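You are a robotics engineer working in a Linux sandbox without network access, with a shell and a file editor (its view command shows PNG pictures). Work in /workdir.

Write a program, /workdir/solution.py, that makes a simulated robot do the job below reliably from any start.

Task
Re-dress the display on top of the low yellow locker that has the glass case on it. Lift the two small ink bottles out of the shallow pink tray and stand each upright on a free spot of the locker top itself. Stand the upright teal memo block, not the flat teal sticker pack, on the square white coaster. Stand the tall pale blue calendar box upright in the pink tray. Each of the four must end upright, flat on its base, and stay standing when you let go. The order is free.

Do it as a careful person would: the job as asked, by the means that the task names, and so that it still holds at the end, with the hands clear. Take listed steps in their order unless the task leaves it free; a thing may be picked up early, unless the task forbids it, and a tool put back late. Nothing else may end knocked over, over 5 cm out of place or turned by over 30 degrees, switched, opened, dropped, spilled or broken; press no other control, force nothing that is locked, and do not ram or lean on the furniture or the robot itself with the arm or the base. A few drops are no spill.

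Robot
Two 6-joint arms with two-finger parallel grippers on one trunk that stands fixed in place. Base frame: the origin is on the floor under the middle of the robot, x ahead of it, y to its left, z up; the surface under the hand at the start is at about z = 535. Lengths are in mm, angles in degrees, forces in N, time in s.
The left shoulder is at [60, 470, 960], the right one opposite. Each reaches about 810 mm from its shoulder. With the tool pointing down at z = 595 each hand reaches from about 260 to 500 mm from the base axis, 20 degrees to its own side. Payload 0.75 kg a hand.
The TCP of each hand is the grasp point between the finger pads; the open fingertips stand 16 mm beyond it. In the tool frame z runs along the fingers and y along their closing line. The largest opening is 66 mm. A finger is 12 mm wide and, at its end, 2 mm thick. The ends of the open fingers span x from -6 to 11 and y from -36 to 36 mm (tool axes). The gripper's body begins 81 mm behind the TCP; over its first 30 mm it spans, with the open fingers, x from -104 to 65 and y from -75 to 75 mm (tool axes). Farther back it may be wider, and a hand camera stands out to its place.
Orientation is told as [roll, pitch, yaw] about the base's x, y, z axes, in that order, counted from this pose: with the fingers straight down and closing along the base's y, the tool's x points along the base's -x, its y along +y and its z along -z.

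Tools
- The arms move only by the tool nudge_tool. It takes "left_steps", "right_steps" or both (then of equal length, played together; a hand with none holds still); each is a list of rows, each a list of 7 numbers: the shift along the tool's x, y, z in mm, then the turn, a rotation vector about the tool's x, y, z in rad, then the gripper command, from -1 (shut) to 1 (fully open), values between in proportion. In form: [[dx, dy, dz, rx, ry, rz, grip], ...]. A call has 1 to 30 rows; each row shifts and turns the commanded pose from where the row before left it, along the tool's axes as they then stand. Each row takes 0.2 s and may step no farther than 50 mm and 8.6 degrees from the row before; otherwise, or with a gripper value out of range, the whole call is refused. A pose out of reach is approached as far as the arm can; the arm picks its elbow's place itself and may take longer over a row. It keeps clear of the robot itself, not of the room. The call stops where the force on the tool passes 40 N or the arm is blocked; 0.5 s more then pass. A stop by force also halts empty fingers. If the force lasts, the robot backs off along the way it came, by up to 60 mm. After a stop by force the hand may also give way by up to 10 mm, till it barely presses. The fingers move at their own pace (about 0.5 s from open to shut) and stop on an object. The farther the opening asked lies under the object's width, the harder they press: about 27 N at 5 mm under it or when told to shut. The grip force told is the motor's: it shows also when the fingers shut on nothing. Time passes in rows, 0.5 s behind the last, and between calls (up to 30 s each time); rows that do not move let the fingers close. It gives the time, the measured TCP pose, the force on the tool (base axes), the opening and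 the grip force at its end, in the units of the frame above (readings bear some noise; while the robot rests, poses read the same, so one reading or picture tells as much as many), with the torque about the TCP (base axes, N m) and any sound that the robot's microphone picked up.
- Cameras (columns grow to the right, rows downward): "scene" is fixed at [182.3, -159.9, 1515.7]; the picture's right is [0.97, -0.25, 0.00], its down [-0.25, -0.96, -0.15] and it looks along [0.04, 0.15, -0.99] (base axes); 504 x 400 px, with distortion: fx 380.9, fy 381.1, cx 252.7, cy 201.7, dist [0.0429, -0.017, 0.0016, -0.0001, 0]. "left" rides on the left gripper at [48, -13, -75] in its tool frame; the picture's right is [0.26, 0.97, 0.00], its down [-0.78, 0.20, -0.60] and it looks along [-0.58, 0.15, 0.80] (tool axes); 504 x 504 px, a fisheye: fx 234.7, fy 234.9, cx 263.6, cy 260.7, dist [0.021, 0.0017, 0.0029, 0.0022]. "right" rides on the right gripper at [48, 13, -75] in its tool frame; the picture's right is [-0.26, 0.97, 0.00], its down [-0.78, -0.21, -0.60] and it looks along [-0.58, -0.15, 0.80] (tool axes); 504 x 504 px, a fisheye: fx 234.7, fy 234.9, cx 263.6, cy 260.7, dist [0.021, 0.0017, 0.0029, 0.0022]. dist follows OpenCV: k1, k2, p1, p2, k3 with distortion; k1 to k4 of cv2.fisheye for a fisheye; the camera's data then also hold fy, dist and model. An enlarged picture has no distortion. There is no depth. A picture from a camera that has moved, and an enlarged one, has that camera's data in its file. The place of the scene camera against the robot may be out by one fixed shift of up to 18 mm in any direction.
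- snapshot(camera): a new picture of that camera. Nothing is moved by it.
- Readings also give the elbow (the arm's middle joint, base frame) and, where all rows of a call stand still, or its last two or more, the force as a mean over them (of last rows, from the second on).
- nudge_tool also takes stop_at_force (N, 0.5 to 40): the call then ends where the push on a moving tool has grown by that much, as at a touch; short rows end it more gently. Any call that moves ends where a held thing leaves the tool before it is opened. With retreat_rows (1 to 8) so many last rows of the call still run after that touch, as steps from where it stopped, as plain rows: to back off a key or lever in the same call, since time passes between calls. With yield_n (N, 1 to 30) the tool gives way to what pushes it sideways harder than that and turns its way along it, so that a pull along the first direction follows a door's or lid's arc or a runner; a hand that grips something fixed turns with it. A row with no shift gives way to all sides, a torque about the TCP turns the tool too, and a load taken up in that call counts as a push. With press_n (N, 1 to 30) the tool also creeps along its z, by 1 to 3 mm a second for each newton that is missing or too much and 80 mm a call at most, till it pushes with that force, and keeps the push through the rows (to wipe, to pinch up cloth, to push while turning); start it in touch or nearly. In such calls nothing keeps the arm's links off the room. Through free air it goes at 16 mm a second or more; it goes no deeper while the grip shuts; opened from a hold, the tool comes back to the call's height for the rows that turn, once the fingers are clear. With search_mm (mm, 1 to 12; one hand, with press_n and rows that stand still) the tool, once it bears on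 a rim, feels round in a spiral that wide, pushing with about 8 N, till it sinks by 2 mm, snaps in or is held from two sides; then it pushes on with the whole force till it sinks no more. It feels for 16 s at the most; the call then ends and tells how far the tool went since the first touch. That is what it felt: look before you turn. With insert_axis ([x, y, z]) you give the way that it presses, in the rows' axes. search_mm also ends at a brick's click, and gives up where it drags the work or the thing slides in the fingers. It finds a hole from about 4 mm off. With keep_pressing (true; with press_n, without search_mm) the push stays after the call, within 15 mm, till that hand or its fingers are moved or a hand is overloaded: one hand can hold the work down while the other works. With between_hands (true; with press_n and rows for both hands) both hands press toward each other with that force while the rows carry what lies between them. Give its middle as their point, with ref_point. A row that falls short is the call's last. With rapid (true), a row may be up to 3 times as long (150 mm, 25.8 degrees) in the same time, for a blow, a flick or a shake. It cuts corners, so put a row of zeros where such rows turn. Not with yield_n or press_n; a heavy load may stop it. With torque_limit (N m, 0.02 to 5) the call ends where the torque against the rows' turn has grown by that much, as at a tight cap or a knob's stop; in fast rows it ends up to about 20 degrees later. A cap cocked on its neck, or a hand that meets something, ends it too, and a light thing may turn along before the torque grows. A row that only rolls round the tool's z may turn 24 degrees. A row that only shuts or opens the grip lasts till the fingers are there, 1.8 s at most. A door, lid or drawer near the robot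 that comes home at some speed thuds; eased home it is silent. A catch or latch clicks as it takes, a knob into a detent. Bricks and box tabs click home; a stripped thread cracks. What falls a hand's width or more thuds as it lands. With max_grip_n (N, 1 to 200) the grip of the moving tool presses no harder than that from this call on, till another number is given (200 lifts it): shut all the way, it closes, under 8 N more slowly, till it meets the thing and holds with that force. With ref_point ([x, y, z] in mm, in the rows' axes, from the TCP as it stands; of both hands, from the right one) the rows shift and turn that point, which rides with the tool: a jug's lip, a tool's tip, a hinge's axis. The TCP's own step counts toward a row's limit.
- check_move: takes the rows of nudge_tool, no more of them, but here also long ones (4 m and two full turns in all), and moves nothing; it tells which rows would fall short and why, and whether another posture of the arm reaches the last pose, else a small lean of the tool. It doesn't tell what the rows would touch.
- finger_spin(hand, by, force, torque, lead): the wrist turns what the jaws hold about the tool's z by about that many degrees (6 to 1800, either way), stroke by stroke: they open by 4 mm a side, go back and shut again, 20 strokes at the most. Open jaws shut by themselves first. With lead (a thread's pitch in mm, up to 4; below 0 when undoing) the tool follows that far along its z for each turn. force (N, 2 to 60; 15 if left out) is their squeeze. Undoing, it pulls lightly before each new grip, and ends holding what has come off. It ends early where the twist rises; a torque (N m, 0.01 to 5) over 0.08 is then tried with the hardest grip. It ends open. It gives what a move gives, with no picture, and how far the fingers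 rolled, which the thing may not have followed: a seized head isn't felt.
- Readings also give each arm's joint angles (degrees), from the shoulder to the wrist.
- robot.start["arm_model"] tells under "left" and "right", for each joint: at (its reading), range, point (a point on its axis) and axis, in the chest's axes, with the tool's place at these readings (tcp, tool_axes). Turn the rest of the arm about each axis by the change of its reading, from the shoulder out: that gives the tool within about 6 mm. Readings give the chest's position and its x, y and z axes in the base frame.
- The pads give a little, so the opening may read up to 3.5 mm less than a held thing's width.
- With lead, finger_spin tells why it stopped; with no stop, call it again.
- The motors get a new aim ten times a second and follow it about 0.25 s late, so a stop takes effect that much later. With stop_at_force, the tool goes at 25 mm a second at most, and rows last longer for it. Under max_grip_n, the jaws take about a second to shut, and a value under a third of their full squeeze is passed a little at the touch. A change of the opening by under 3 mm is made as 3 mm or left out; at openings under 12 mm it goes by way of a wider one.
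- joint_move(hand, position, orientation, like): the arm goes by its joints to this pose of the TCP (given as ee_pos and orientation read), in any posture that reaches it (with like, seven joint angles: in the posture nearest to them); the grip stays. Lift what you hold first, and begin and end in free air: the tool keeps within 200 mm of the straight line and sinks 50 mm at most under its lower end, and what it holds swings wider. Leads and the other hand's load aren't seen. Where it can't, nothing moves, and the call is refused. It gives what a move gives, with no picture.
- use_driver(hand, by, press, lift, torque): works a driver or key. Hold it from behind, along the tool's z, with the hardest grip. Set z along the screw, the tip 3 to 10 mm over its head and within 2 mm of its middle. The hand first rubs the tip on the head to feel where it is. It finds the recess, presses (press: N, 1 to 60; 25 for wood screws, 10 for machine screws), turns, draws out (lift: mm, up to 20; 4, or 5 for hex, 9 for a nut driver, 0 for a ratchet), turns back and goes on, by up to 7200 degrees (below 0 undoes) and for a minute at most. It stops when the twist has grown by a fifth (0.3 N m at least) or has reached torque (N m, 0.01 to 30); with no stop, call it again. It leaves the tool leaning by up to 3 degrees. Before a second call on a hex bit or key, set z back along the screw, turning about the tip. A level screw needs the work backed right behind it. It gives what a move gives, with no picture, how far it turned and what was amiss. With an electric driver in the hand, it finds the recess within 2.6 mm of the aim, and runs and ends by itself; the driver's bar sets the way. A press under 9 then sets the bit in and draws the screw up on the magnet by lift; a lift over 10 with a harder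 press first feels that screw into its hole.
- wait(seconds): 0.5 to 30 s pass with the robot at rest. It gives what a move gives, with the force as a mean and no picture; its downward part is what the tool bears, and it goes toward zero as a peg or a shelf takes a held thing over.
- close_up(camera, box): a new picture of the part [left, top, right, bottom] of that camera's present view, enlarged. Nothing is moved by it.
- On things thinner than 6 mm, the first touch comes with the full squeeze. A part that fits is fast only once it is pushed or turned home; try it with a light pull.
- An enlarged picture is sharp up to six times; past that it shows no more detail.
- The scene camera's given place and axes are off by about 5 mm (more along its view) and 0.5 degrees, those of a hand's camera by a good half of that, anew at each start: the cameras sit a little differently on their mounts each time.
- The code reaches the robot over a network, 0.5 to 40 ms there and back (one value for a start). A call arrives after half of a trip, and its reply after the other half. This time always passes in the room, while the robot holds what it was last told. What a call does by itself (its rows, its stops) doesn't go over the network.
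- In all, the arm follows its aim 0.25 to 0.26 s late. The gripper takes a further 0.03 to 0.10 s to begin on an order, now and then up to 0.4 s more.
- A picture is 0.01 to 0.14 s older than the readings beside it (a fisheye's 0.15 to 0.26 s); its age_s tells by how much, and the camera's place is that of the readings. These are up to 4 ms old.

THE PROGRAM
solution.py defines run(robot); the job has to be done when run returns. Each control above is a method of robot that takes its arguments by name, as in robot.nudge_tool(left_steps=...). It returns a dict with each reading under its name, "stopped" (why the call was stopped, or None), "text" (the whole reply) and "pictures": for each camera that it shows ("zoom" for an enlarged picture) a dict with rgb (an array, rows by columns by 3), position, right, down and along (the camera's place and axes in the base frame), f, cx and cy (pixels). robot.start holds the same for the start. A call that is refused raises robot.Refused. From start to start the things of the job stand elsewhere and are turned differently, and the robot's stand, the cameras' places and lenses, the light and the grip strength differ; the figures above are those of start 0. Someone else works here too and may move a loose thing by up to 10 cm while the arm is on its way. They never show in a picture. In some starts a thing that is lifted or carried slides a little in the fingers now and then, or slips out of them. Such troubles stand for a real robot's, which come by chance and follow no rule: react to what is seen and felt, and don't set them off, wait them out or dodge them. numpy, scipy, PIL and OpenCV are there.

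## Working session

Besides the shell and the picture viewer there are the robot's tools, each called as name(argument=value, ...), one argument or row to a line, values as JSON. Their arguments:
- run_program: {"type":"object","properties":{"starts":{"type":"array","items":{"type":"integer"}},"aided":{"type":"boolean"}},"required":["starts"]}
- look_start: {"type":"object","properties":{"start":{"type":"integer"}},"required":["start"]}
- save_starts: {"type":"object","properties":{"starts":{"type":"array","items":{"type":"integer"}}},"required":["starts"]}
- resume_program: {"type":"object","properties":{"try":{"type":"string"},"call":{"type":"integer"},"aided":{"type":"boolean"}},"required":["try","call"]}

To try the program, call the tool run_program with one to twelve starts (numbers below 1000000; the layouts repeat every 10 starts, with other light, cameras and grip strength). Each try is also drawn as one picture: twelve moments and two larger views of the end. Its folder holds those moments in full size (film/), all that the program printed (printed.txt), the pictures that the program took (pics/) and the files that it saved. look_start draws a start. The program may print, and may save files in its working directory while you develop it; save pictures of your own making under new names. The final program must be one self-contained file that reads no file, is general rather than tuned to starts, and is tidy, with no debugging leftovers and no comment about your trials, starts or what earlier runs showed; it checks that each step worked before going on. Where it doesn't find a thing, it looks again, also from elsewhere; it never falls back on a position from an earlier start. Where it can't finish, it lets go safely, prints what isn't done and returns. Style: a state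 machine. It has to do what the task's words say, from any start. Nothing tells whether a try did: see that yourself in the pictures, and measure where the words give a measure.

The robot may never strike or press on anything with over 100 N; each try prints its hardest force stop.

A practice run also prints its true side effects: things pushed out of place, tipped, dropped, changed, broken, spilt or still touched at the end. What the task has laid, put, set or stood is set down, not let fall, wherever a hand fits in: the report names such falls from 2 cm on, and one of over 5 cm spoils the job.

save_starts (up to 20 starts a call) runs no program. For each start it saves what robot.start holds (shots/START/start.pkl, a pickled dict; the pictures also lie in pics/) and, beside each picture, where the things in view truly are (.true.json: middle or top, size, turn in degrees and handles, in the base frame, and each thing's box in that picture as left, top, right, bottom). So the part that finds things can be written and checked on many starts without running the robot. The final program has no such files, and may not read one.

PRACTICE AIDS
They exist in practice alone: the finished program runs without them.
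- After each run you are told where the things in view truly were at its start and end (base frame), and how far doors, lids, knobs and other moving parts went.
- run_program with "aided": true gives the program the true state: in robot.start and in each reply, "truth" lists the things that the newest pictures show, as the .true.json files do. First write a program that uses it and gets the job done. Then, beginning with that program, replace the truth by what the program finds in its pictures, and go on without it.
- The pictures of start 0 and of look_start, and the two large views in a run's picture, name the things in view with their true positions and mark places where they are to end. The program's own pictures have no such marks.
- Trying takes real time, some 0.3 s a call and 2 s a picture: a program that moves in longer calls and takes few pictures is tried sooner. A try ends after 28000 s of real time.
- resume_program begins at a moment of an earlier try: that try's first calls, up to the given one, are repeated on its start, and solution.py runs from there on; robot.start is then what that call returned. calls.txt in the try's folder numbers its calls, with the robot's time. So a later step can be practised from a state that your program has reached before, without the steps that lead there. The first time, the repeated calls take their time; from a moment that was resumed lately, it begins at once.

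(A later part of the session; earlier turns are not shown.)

```bash
cd /workdir && cmp solution.py dev/final_041.py && echo same && wc -l solution.py && python3 -m py_compile solution.py && echo compiles && grep -nE "open\(|truth|pickle|imwrite|\.save\(|np\.load" solution.py; ls runs | tail -14; ls runs/041_start426; cat runs/041_start426/printed.txt | head -60
```

```text
same
1869 solution.py
compiles
040_start313
040_start314
040_start315
040_start318
041_start420
041_start421
041_start422
041_start423
041_start424
041_start425
041_start426
041_start427
041_start428
041_start429
calls.txt
film
film.png
pics
printed.txt
solution.py
```

```bash
cd /workdir && cut -c1-220 runs/041_start426/calls.txt | sed -n 1,140p
```

```text
1 6.0 s nudge_tool
2 9.3 s nudge_tool
3 9.3 s snapshot
4 16.4 s nudge_tool
5 16.5 s snapshot
6 24.6 s nudge_tool
7 24.6 s snapshot
8 28.9 s nudge_tool
9 28.9 s snapshot
10 32.5 s nudge_tool
11 33.8 s nudge_tool
12 33.8 s snapshot
13 36.3 s nudge_tool
14 36.3 s snapshot
15 38.4 s nudge_tool
16 38.5 s snapshot
17 43.6 s nudge_tool
18 43.6 s snapshot
19 46.2 s nudge_tool
20 46.2 s snapshot
21 49.0 s nudge_tool
22 49.0 s snapshot
23 51.8 s nudge_tool
24 51.8 s snapshot
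25 54.5 s nudge_tool
26 54.6 s snapshot
27 61.1 s nudge_tool
28 61.1 s snapshot
29 62.7 s nudge_tool
30 64.2 s nudge_tool
31 65.5 s nudge_tool
32 65.6 s snapshot
33 67.8 s nudge_tool
34 69.1 s nudge_tool
35 69.1 s snapshot
36 71.2 s nudge_tool
37 72.9 s nudge_tool
38 74.4 s nudge_tool
39 76.2 s nudge_tool
40 78.5 s nudge_tool
41 82.0 s nudge_tool
42 82.1 s snapshot
43 90.2 s nudge_tool
44 90.2 s snapshot
45 94.4 s nudge_tool
46 95.7 s nudge_tool
47 95.7 s snapshot
48 99.0 s nudge_tool
49 100.4 s nudge_tool
50 101.7 s nudge_tool
51 103.0 s nudge_tool
52 104.3 s nudge_tool
53 104.4 s snapshot
54 106.7 s nudge_tool
55 106.8 s snapshot
56 109.2 s nudge_tool
57 111.0 s nudge_tool
58 112.3 s nudge_tool
59 112.3 s snapshot
60 115.0 s nudge_tool
61 115.0 s snapshot
62 117.3 s nudge_tool
63 117.3 s snapshot
64 119.7 s nudge_tool
65 119.7 s snapshot
66 121.7 s nudge_tool
67 121.7 s snapshot
68 123.2 s nudge_tool
69 124.8 s nudge_tool
70 124.8 s snapshot
71 126.6 s nudge_tool
72 126.6 s snapshot
73 128.5 s nudge_tool
74 130.2 s nudge_tool
75 131.8 s nudge_tool
76 133.5 s nudge_tool
77 135.0 s nudge_tool
78 138.6 s nudge_tool
79 138.6 s snapshot
80 146.6 s nudge_tool
81 146.6 s snapshot
82 150.2 s nudge_tool
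83 151.5 s nudge_tool
84 152.8 s nudge_tool
85 152.8 s snapshot
86 155.6 s nudge_tool
87 155.6 s snapshot
88 157.3 s nudge_tool
89 157.3 s snapshot
90 159.5 s nudge_tool
91 160.8 s nudge_tool
92 160.8 s snapshot
93 163.3 s nudge_tool
94 163.3 s snapshot
95 165.6 s nudge_tool
96 165.7 s snapshot
97 168.1 s nudge_tool
98 168.1 s snapshot
99 170.4 s nudge_tool
100 170.5 s snapshot
101 172.0 s nudge_tool
102 172.1 s snapshot
103 174.4 s nudge_tool
104 175.8 s nudge_tool
105 175.8 s snapshot
106 177.6 s nudge_tool
107 177.6 s snapshot
108 179.5 s nudge_tool
109 181.2 s nudge_tool
110 183.6 s nudge_tool
111 187.2 s nudge_tool
112 187.2 s snapshot
113 193.1 s nudge_tool
114 198.6 s nudge_tool
115 198.7 s snapshot
116 202.0 s nudge_tool
117 202.0 s snapshot
118 203.5 s nudge_tool
119 204.9 s nudge_tool
120 204.9 s snapshot
121 207.6 s nudge_tool
122 208.9 s nudge_tool
123 209.0 s snapshot
124 210.9 s nudge_tool
125 210.9 s snapshot
126 213.0 s nudge_tool
127 214.5 s nudge_tool
128 214.5 s snapshot
129 216.9 s nudge_tool
130 216.9 s snapshot
131 219.3 s nudge_tool
132 219.3 s snapshot
133 221.7 s nudge_tool
134 221.7 s snapshot
135 224.2 s nudge_tool
136 224.2 s snapshot
137 226.6 s nudge_tool
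138 226.6 s snapshot
139 228.9 s nudge_tool
140 229.0 s snapshot
```

```bash
cd /workdir && ls runs/041_start426/pics | grep png | tr '\n' ' ' | cut -c1-3000; echo; cat dev/pics.py | head -40; cat runs/041_start426/pics/$(ls runs/041_start426/pics | grep json | sed -n 5p)
```

```text
000_left.png 000_right.png 000_scene.png 004_scene.png 007_right.png 010_right.png 012_right.png 016_right.png 018_right.png 021_right.png 024_right.png 026_right.png 029_right.png 031_right.png 034_right.png 037_right.png 041_right.png 045_right.png 054_right.png 057_right.png 061_right.png 068_right.png 070_right.png 075_right.png 078_right.png 080_right.png 082_right.png 085_right.png 088_right.png 090_right.png 099_right.png 102_right.png 106_right.png 109_right.png 111_right.png 114_right.png 116_right.png 119_right.png 121_right.png 123_right.png 125_right.png 129_right.png 131_right.png 137_right.png 141_left.png 143_left.png 146_left.png 149_left.png 152_left.png 155_left.png 157_left.png 159_left.png 161_left.png 164_left.png 166_left.png 168_left.png 172_left.png 174_left.png 181_left.png 185_scene.png 

"""pics.py RUN first last [cols] [size]: the program's own pictures of a try, with the camera's height"""
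import glob,sys,json
from PIL import Image, ImageDraw
run,a,b=sys.argv[1],int(sys.argv[2]),int(sys.argv[3]); C=int(sys.argv[4]) if len(sys.argv)>4 else 5; W=int(sys.argv[5]) if len(sys.argv)>5 else 250
fs=[f for f in sorted(glob.glob('/workdir/runs/%s/pics/*.png'%run)) if a<=int(f.split('/')[-1][:3])<=b]
im=Image.new('RGB',(C*W,-(-len(fs)//C)*W))
for i,f in enumerate(fs):
    t=Image.open(f).resize((W,W)); p=json.load(open(f[:-3]+'json'))['position']
    ImageDraw.Draw(t).text((3,3),f.split('/')[-1][:5]+' %.0f %.0f %.0f'%tuple(p),fill='yellow'); im.paste(t,((i%C)*W,(i//C)*W))
im.save('/workdir/view/p.png'); print(len(fs))
{"position": [281.3, -150.7, 859.5], "right": [0.2566, 0.9664, -0.0196], "down": [0.7789, -0.1947, 0.5962], "along": [0.5724, -0.1682, -0.8026], "f": 234.7, "cx": 263.6, "cy": 260.7, "fy": 234.9, "dist": [0.021, 0.0017, 0.0029, 0.0022], "model": "fisheye", "age_s": 0.248}
```

```bash
cd /workdir && python3 dev/pics.py 041_start426 7 137 7 280
```

```text
40
```

View /workdir/view/p.png

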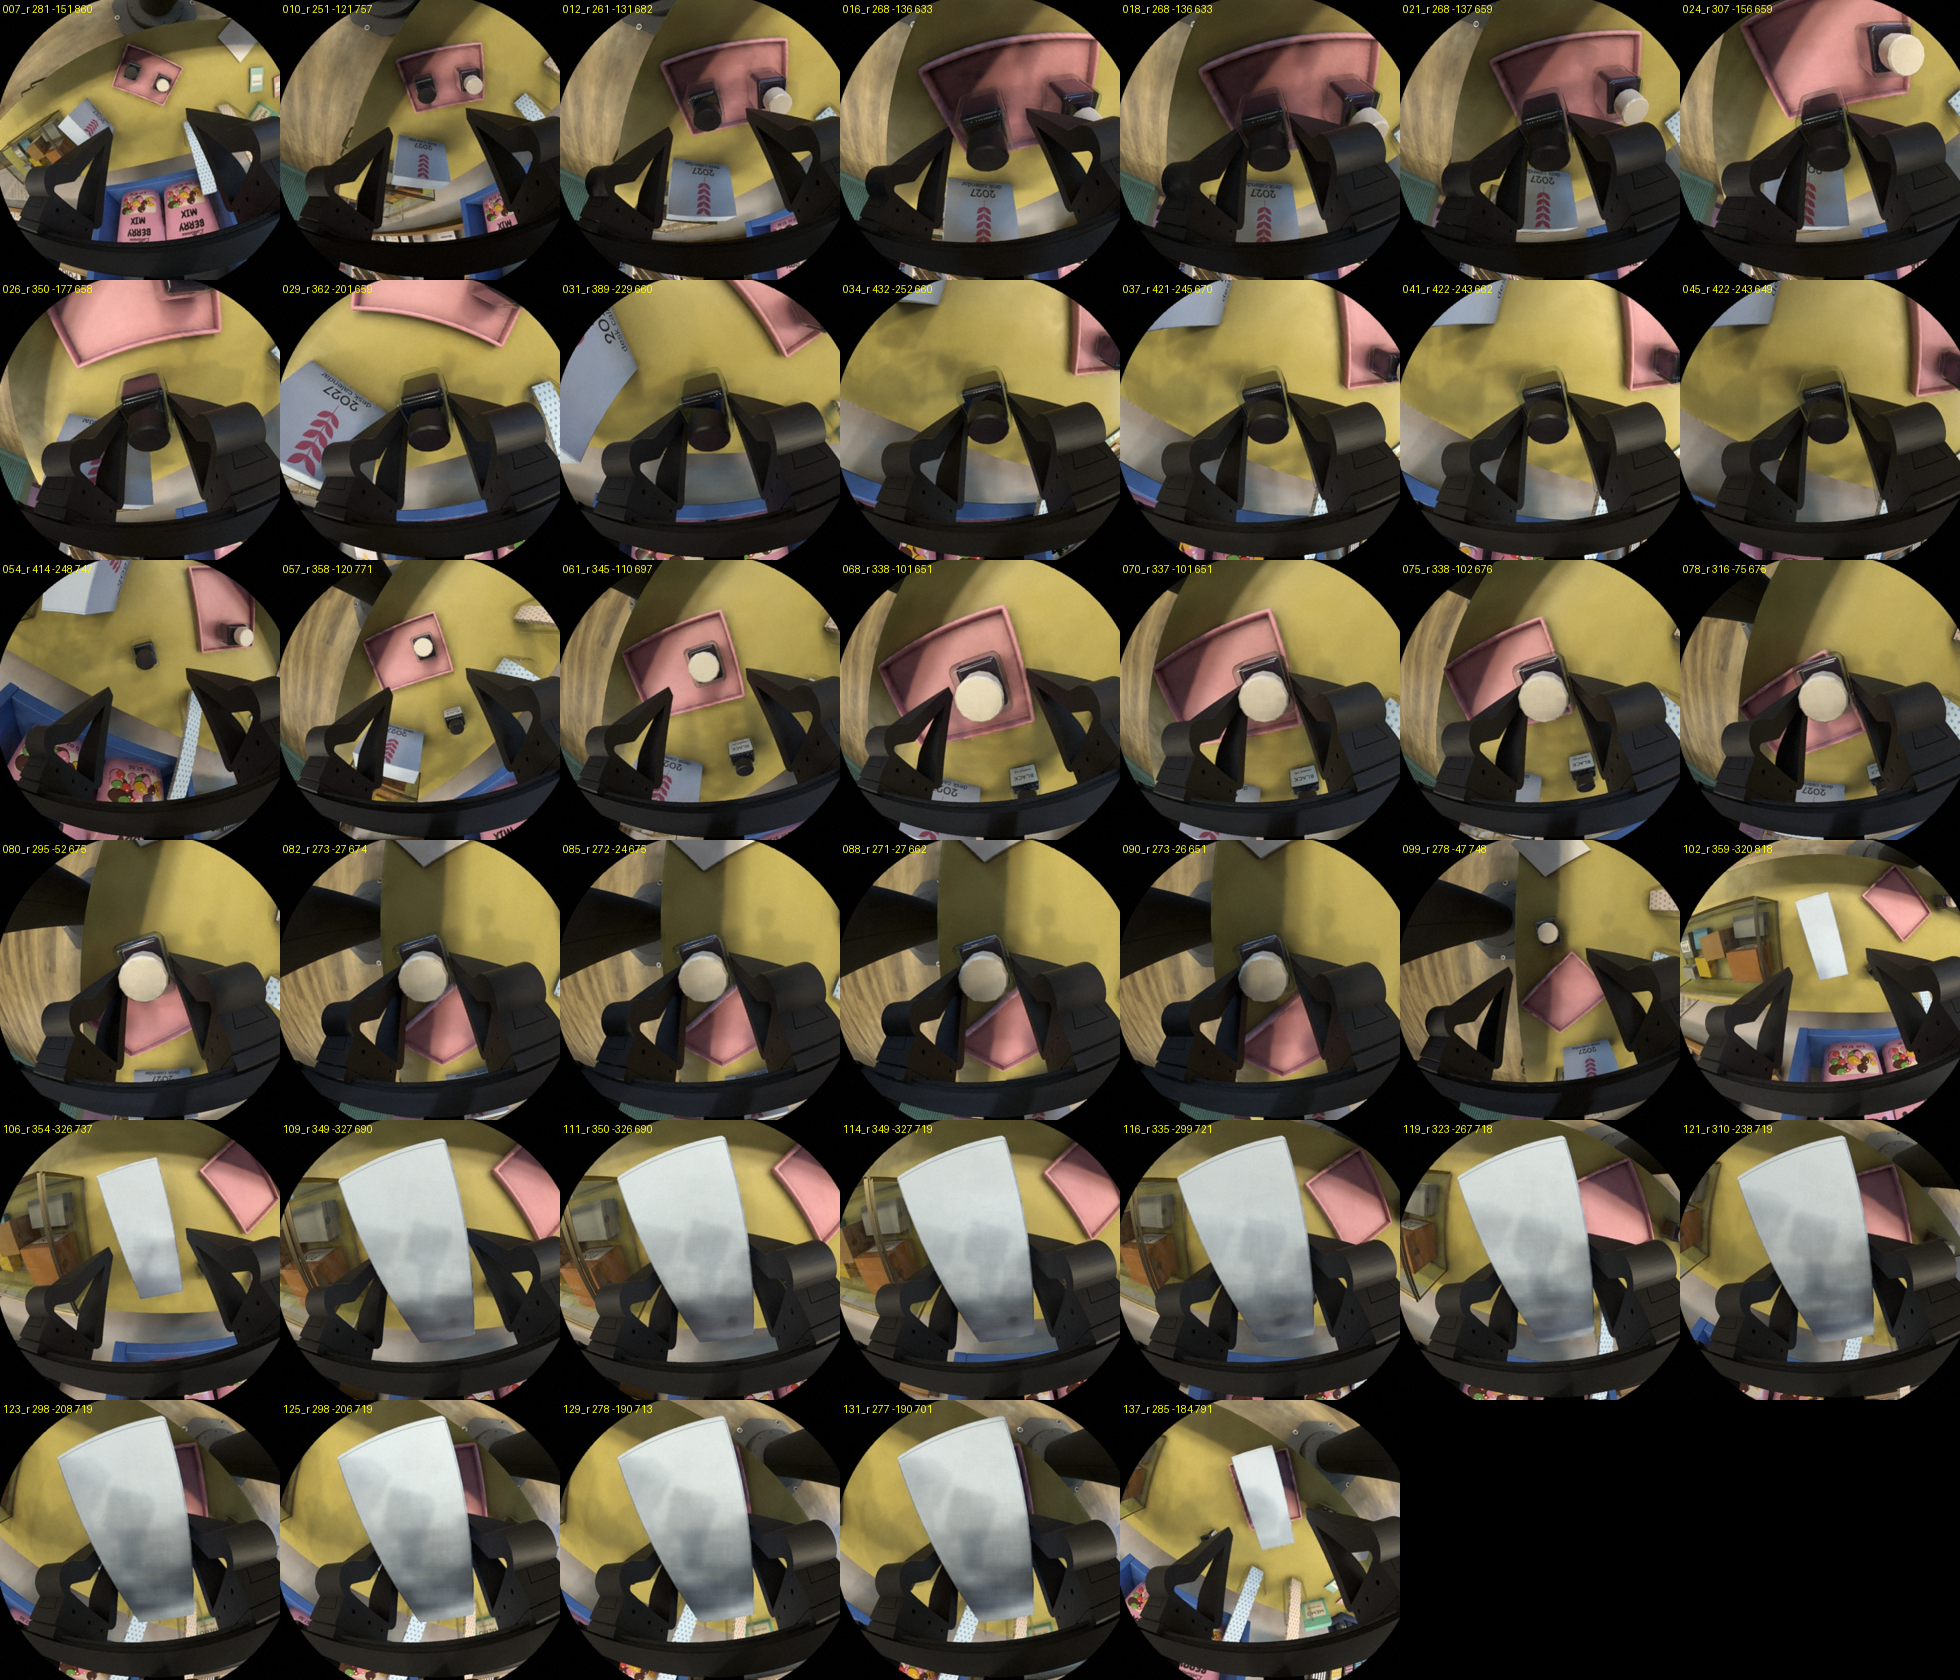

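```bash
cd /workdir && (OMP_NUM_THREADS=1 timeout 560 python3 dev/replay.py 041_start426 137 2>&1 | grep -iE "tray" | cut -c1-200 | head -80); cmp solution.py dev/final_041.py && echo "solution unchanged"
```

```text
solution unchanged
```

```bash
cd /workdir && cat dev/replay.py | head -90; OMP_NUM_THREADS=1 timeout 500 python3 dev/replay.py 041_start426 137 2>&1 | tail -60 | cut -c1-220
```

```text
"""Replays the pictures of a final-build try through the program, with ideal arms in between.
usage: replay.py RUN LASTPIC [module]"""
import pickle,json,sys,glob,os,importlib.util,numpy as np
from PIL import Image
run,last=sys.argv[1],int(sys.argv[2])
path=sys.argv[3] if len(sys.argv)>3 else f'/workdir/runs/{run}/solution.py'
spec=importlib.util.spec_from_file_location('sol',path); S=importlib.util.module_from_spec(spec); spec.loader.exec_module(S)
globals().update({k:v for k,v in vars(S).items() if not k.startswith('__') and k!='run'})
np.set_printoptions(precision=1,suppress=True,linewidth=200)
D=np.array([1,1,1,1/DEG,1/DEG,1/DEG])
n=int(run.split('start')[1])
st=pickle.load(open(f'/workdir/shots/{n}/start.pkl','rb'))
files=sorted(glob.glob(f'/workdir/runs/{run}/pics/*.png'))[3:]
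class Stop(BaseException): pass
class R:
    start=st
    class Refused(Exception): pass
    def snapshot(s,camera):
        f=files.pop(0); k=int(os.path.basename(f)[:3])
        if k>last: raise Stop
        assert camera in f,(camera,f)
        p=json.load(open(f[:-4]+'.json')); p['rgb']=np.array(Image.open(f).convert('RGB'))
        for a in job.world.arms:
            if a.name==camera:
                was=a.pose; a.read=lens_pose(p)@inverse(a.mount); a.locate()
                print('pic',k,camera,'off the replayed pose by',difference(was,a.pose)*D)
        return {'pictures':{camera:p}}
job=Job(R())
def follow(a,poses):
    a.trace=poses
    if a.load and os.environ.get('SLIP') and int(os.path.basename(files[0])[:3])==int(os.environ['SLIP']): a.slipped=True; raise Trouble('slipped')
    end=poses[-1]
    if a.load:
        at=end@a.load.hold
        under=job.world.floor(at[None,:3,3])[0]-placed(at,a.load.skin)[:,2].min()
        end=raised(end,max(0,under))
    a.read=a.links(a.joints(end))[2]; a.locate()
    print('   move',a.name,len(poses),poses[-1][:3,3],'top',poses[:,2,3].max().round())
def set_grip(a,o):
    if o==0:
        t=job.thing; h=inverse(a.pose)@t.pose; o=t.size[np.argmax(np.abs(h[1,:3]))]-1
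        if getattr(a,'slipped',0): o=0; a.slipped=False
    a.opening=o
Arm.follow=follow; Arm.set_grip=set_grip
r0=Planner.route
def route(p,arm,goal,*a):
    r=r0(p,arm,goal,*a)
    if not a:
        print('   route cost %.0f from'%r[0],arm.pose[:3,3].round(),*[c[:3,3].round() for c in r[1] or ()],'load' if arm.load else '')
        job.last_route=(arm,arm.pose,r[1],{t.name:t.pose for t in job.world.known})
    return r
Planner.route=route
p0=Planner.pick
def pick(p,t,b):
    r=p0(p,t,b); print('pick',t.name,t.pose[:3,3],'axis',t.pose[:3,2].round(2).tolist(),'x',t.pose[:3,0].round(2).tolist(),'%d/%d'%(t.sighting*100,t.visible*100),'cost %.0f'%r[0]); return r
Planner.pick=pick
try: job.run()
except Stop: pass
for t in job.world.known: print(t.name,t.pose[:3,3],'%.0f'%(heading(t.pose)/DEG),'top %.0f'%t.top)
if os.environ.get('THEN'): exec(open(os.environ['THEN']).read())
   move left 25 [300. 450. 850.] top 850.0
   move right 12 [ 300. -450.  850.] top 856.0
   route cost 0 from [ 300. -450.  850.] [ 331. -162.  850.] [ 331. -162.  790.] 
   move right 19 [ 330.7 -161.7  790. ] top 850.0
pic 7 right off the replayed pose by [-2.3 -2.8 -5.8 -1.1  0.2 -0. ]
pick black-capped bottle [ 309.8 -187.7  539. ] axis [0.0, 0.0, 1.0] x [-0.77, 0.64, 0.0] 84/78 cost 29
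   route cost 0 from [ 333. -167.  790.] [ 330. -204.  790.] [ 330. -204.  698.] 
   move right 40 [ 329.7 -204.4  698.3] top 790.0
pic 10 right off the replayed pose by [ -38.    32.7    0.4    0.1   -0.4 -179.9]
   move right 43 [ 316.5 -194.2  622.9] top 697.0
pic 12 right off the replayed pose by [-14.9  12.6  -0.5  -0.1  -0.3 179.9]
approach: the fingers could not be set round the black-capped bottle
   move right 11 [ 289.2 -172.5  701.7] top 702.0
pic 16 right off the replayed pose by [  19.4  -15.1 -127.    -0.2   -0.2   -0.1]
   route cost 32 from [ 308. -188.  575.] [ 308. -188.  850.] [ 300. -450.  850.] 
   move right 64 [ 300. -450.  850.] top 850.0
Traceback (most recent call last):
  File "/workdir/dev/replay.py", line 57, in <module>
    try: job.run()
         ~~~~~~~^^
  File "/workdir/runs/041_start426/solution.py", line 1501, in run
    state = state()
  File "/workdir/runs/041_start426/solution.py", line 1651, in survey
    self.world.look(self.world.scene, self.things.values())
    ~~~~~~~~~~~~~~~^^^^^^^^^^^^^^^^^^^^^^^^^^^^^^^^^^^^^^^^
  File "/workdir/runs/041_start426/solution.py", line 914, in look
    view = View(self.robot.snapshot(camera=camera.name)["pictures"][camera.name])
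                ~~~~~~~~~~~~~~~~~~~^^^^^^^^^^^^^^^^^^^^
  File "/workdir/dev/replay.py", line 21, in snapshot
    assert camera in f,(camera,f)
           ^^^^^^^^^^^
AssertionError: ('scene', '/workdir/runs/041_start426/pics/018_right.png')
```

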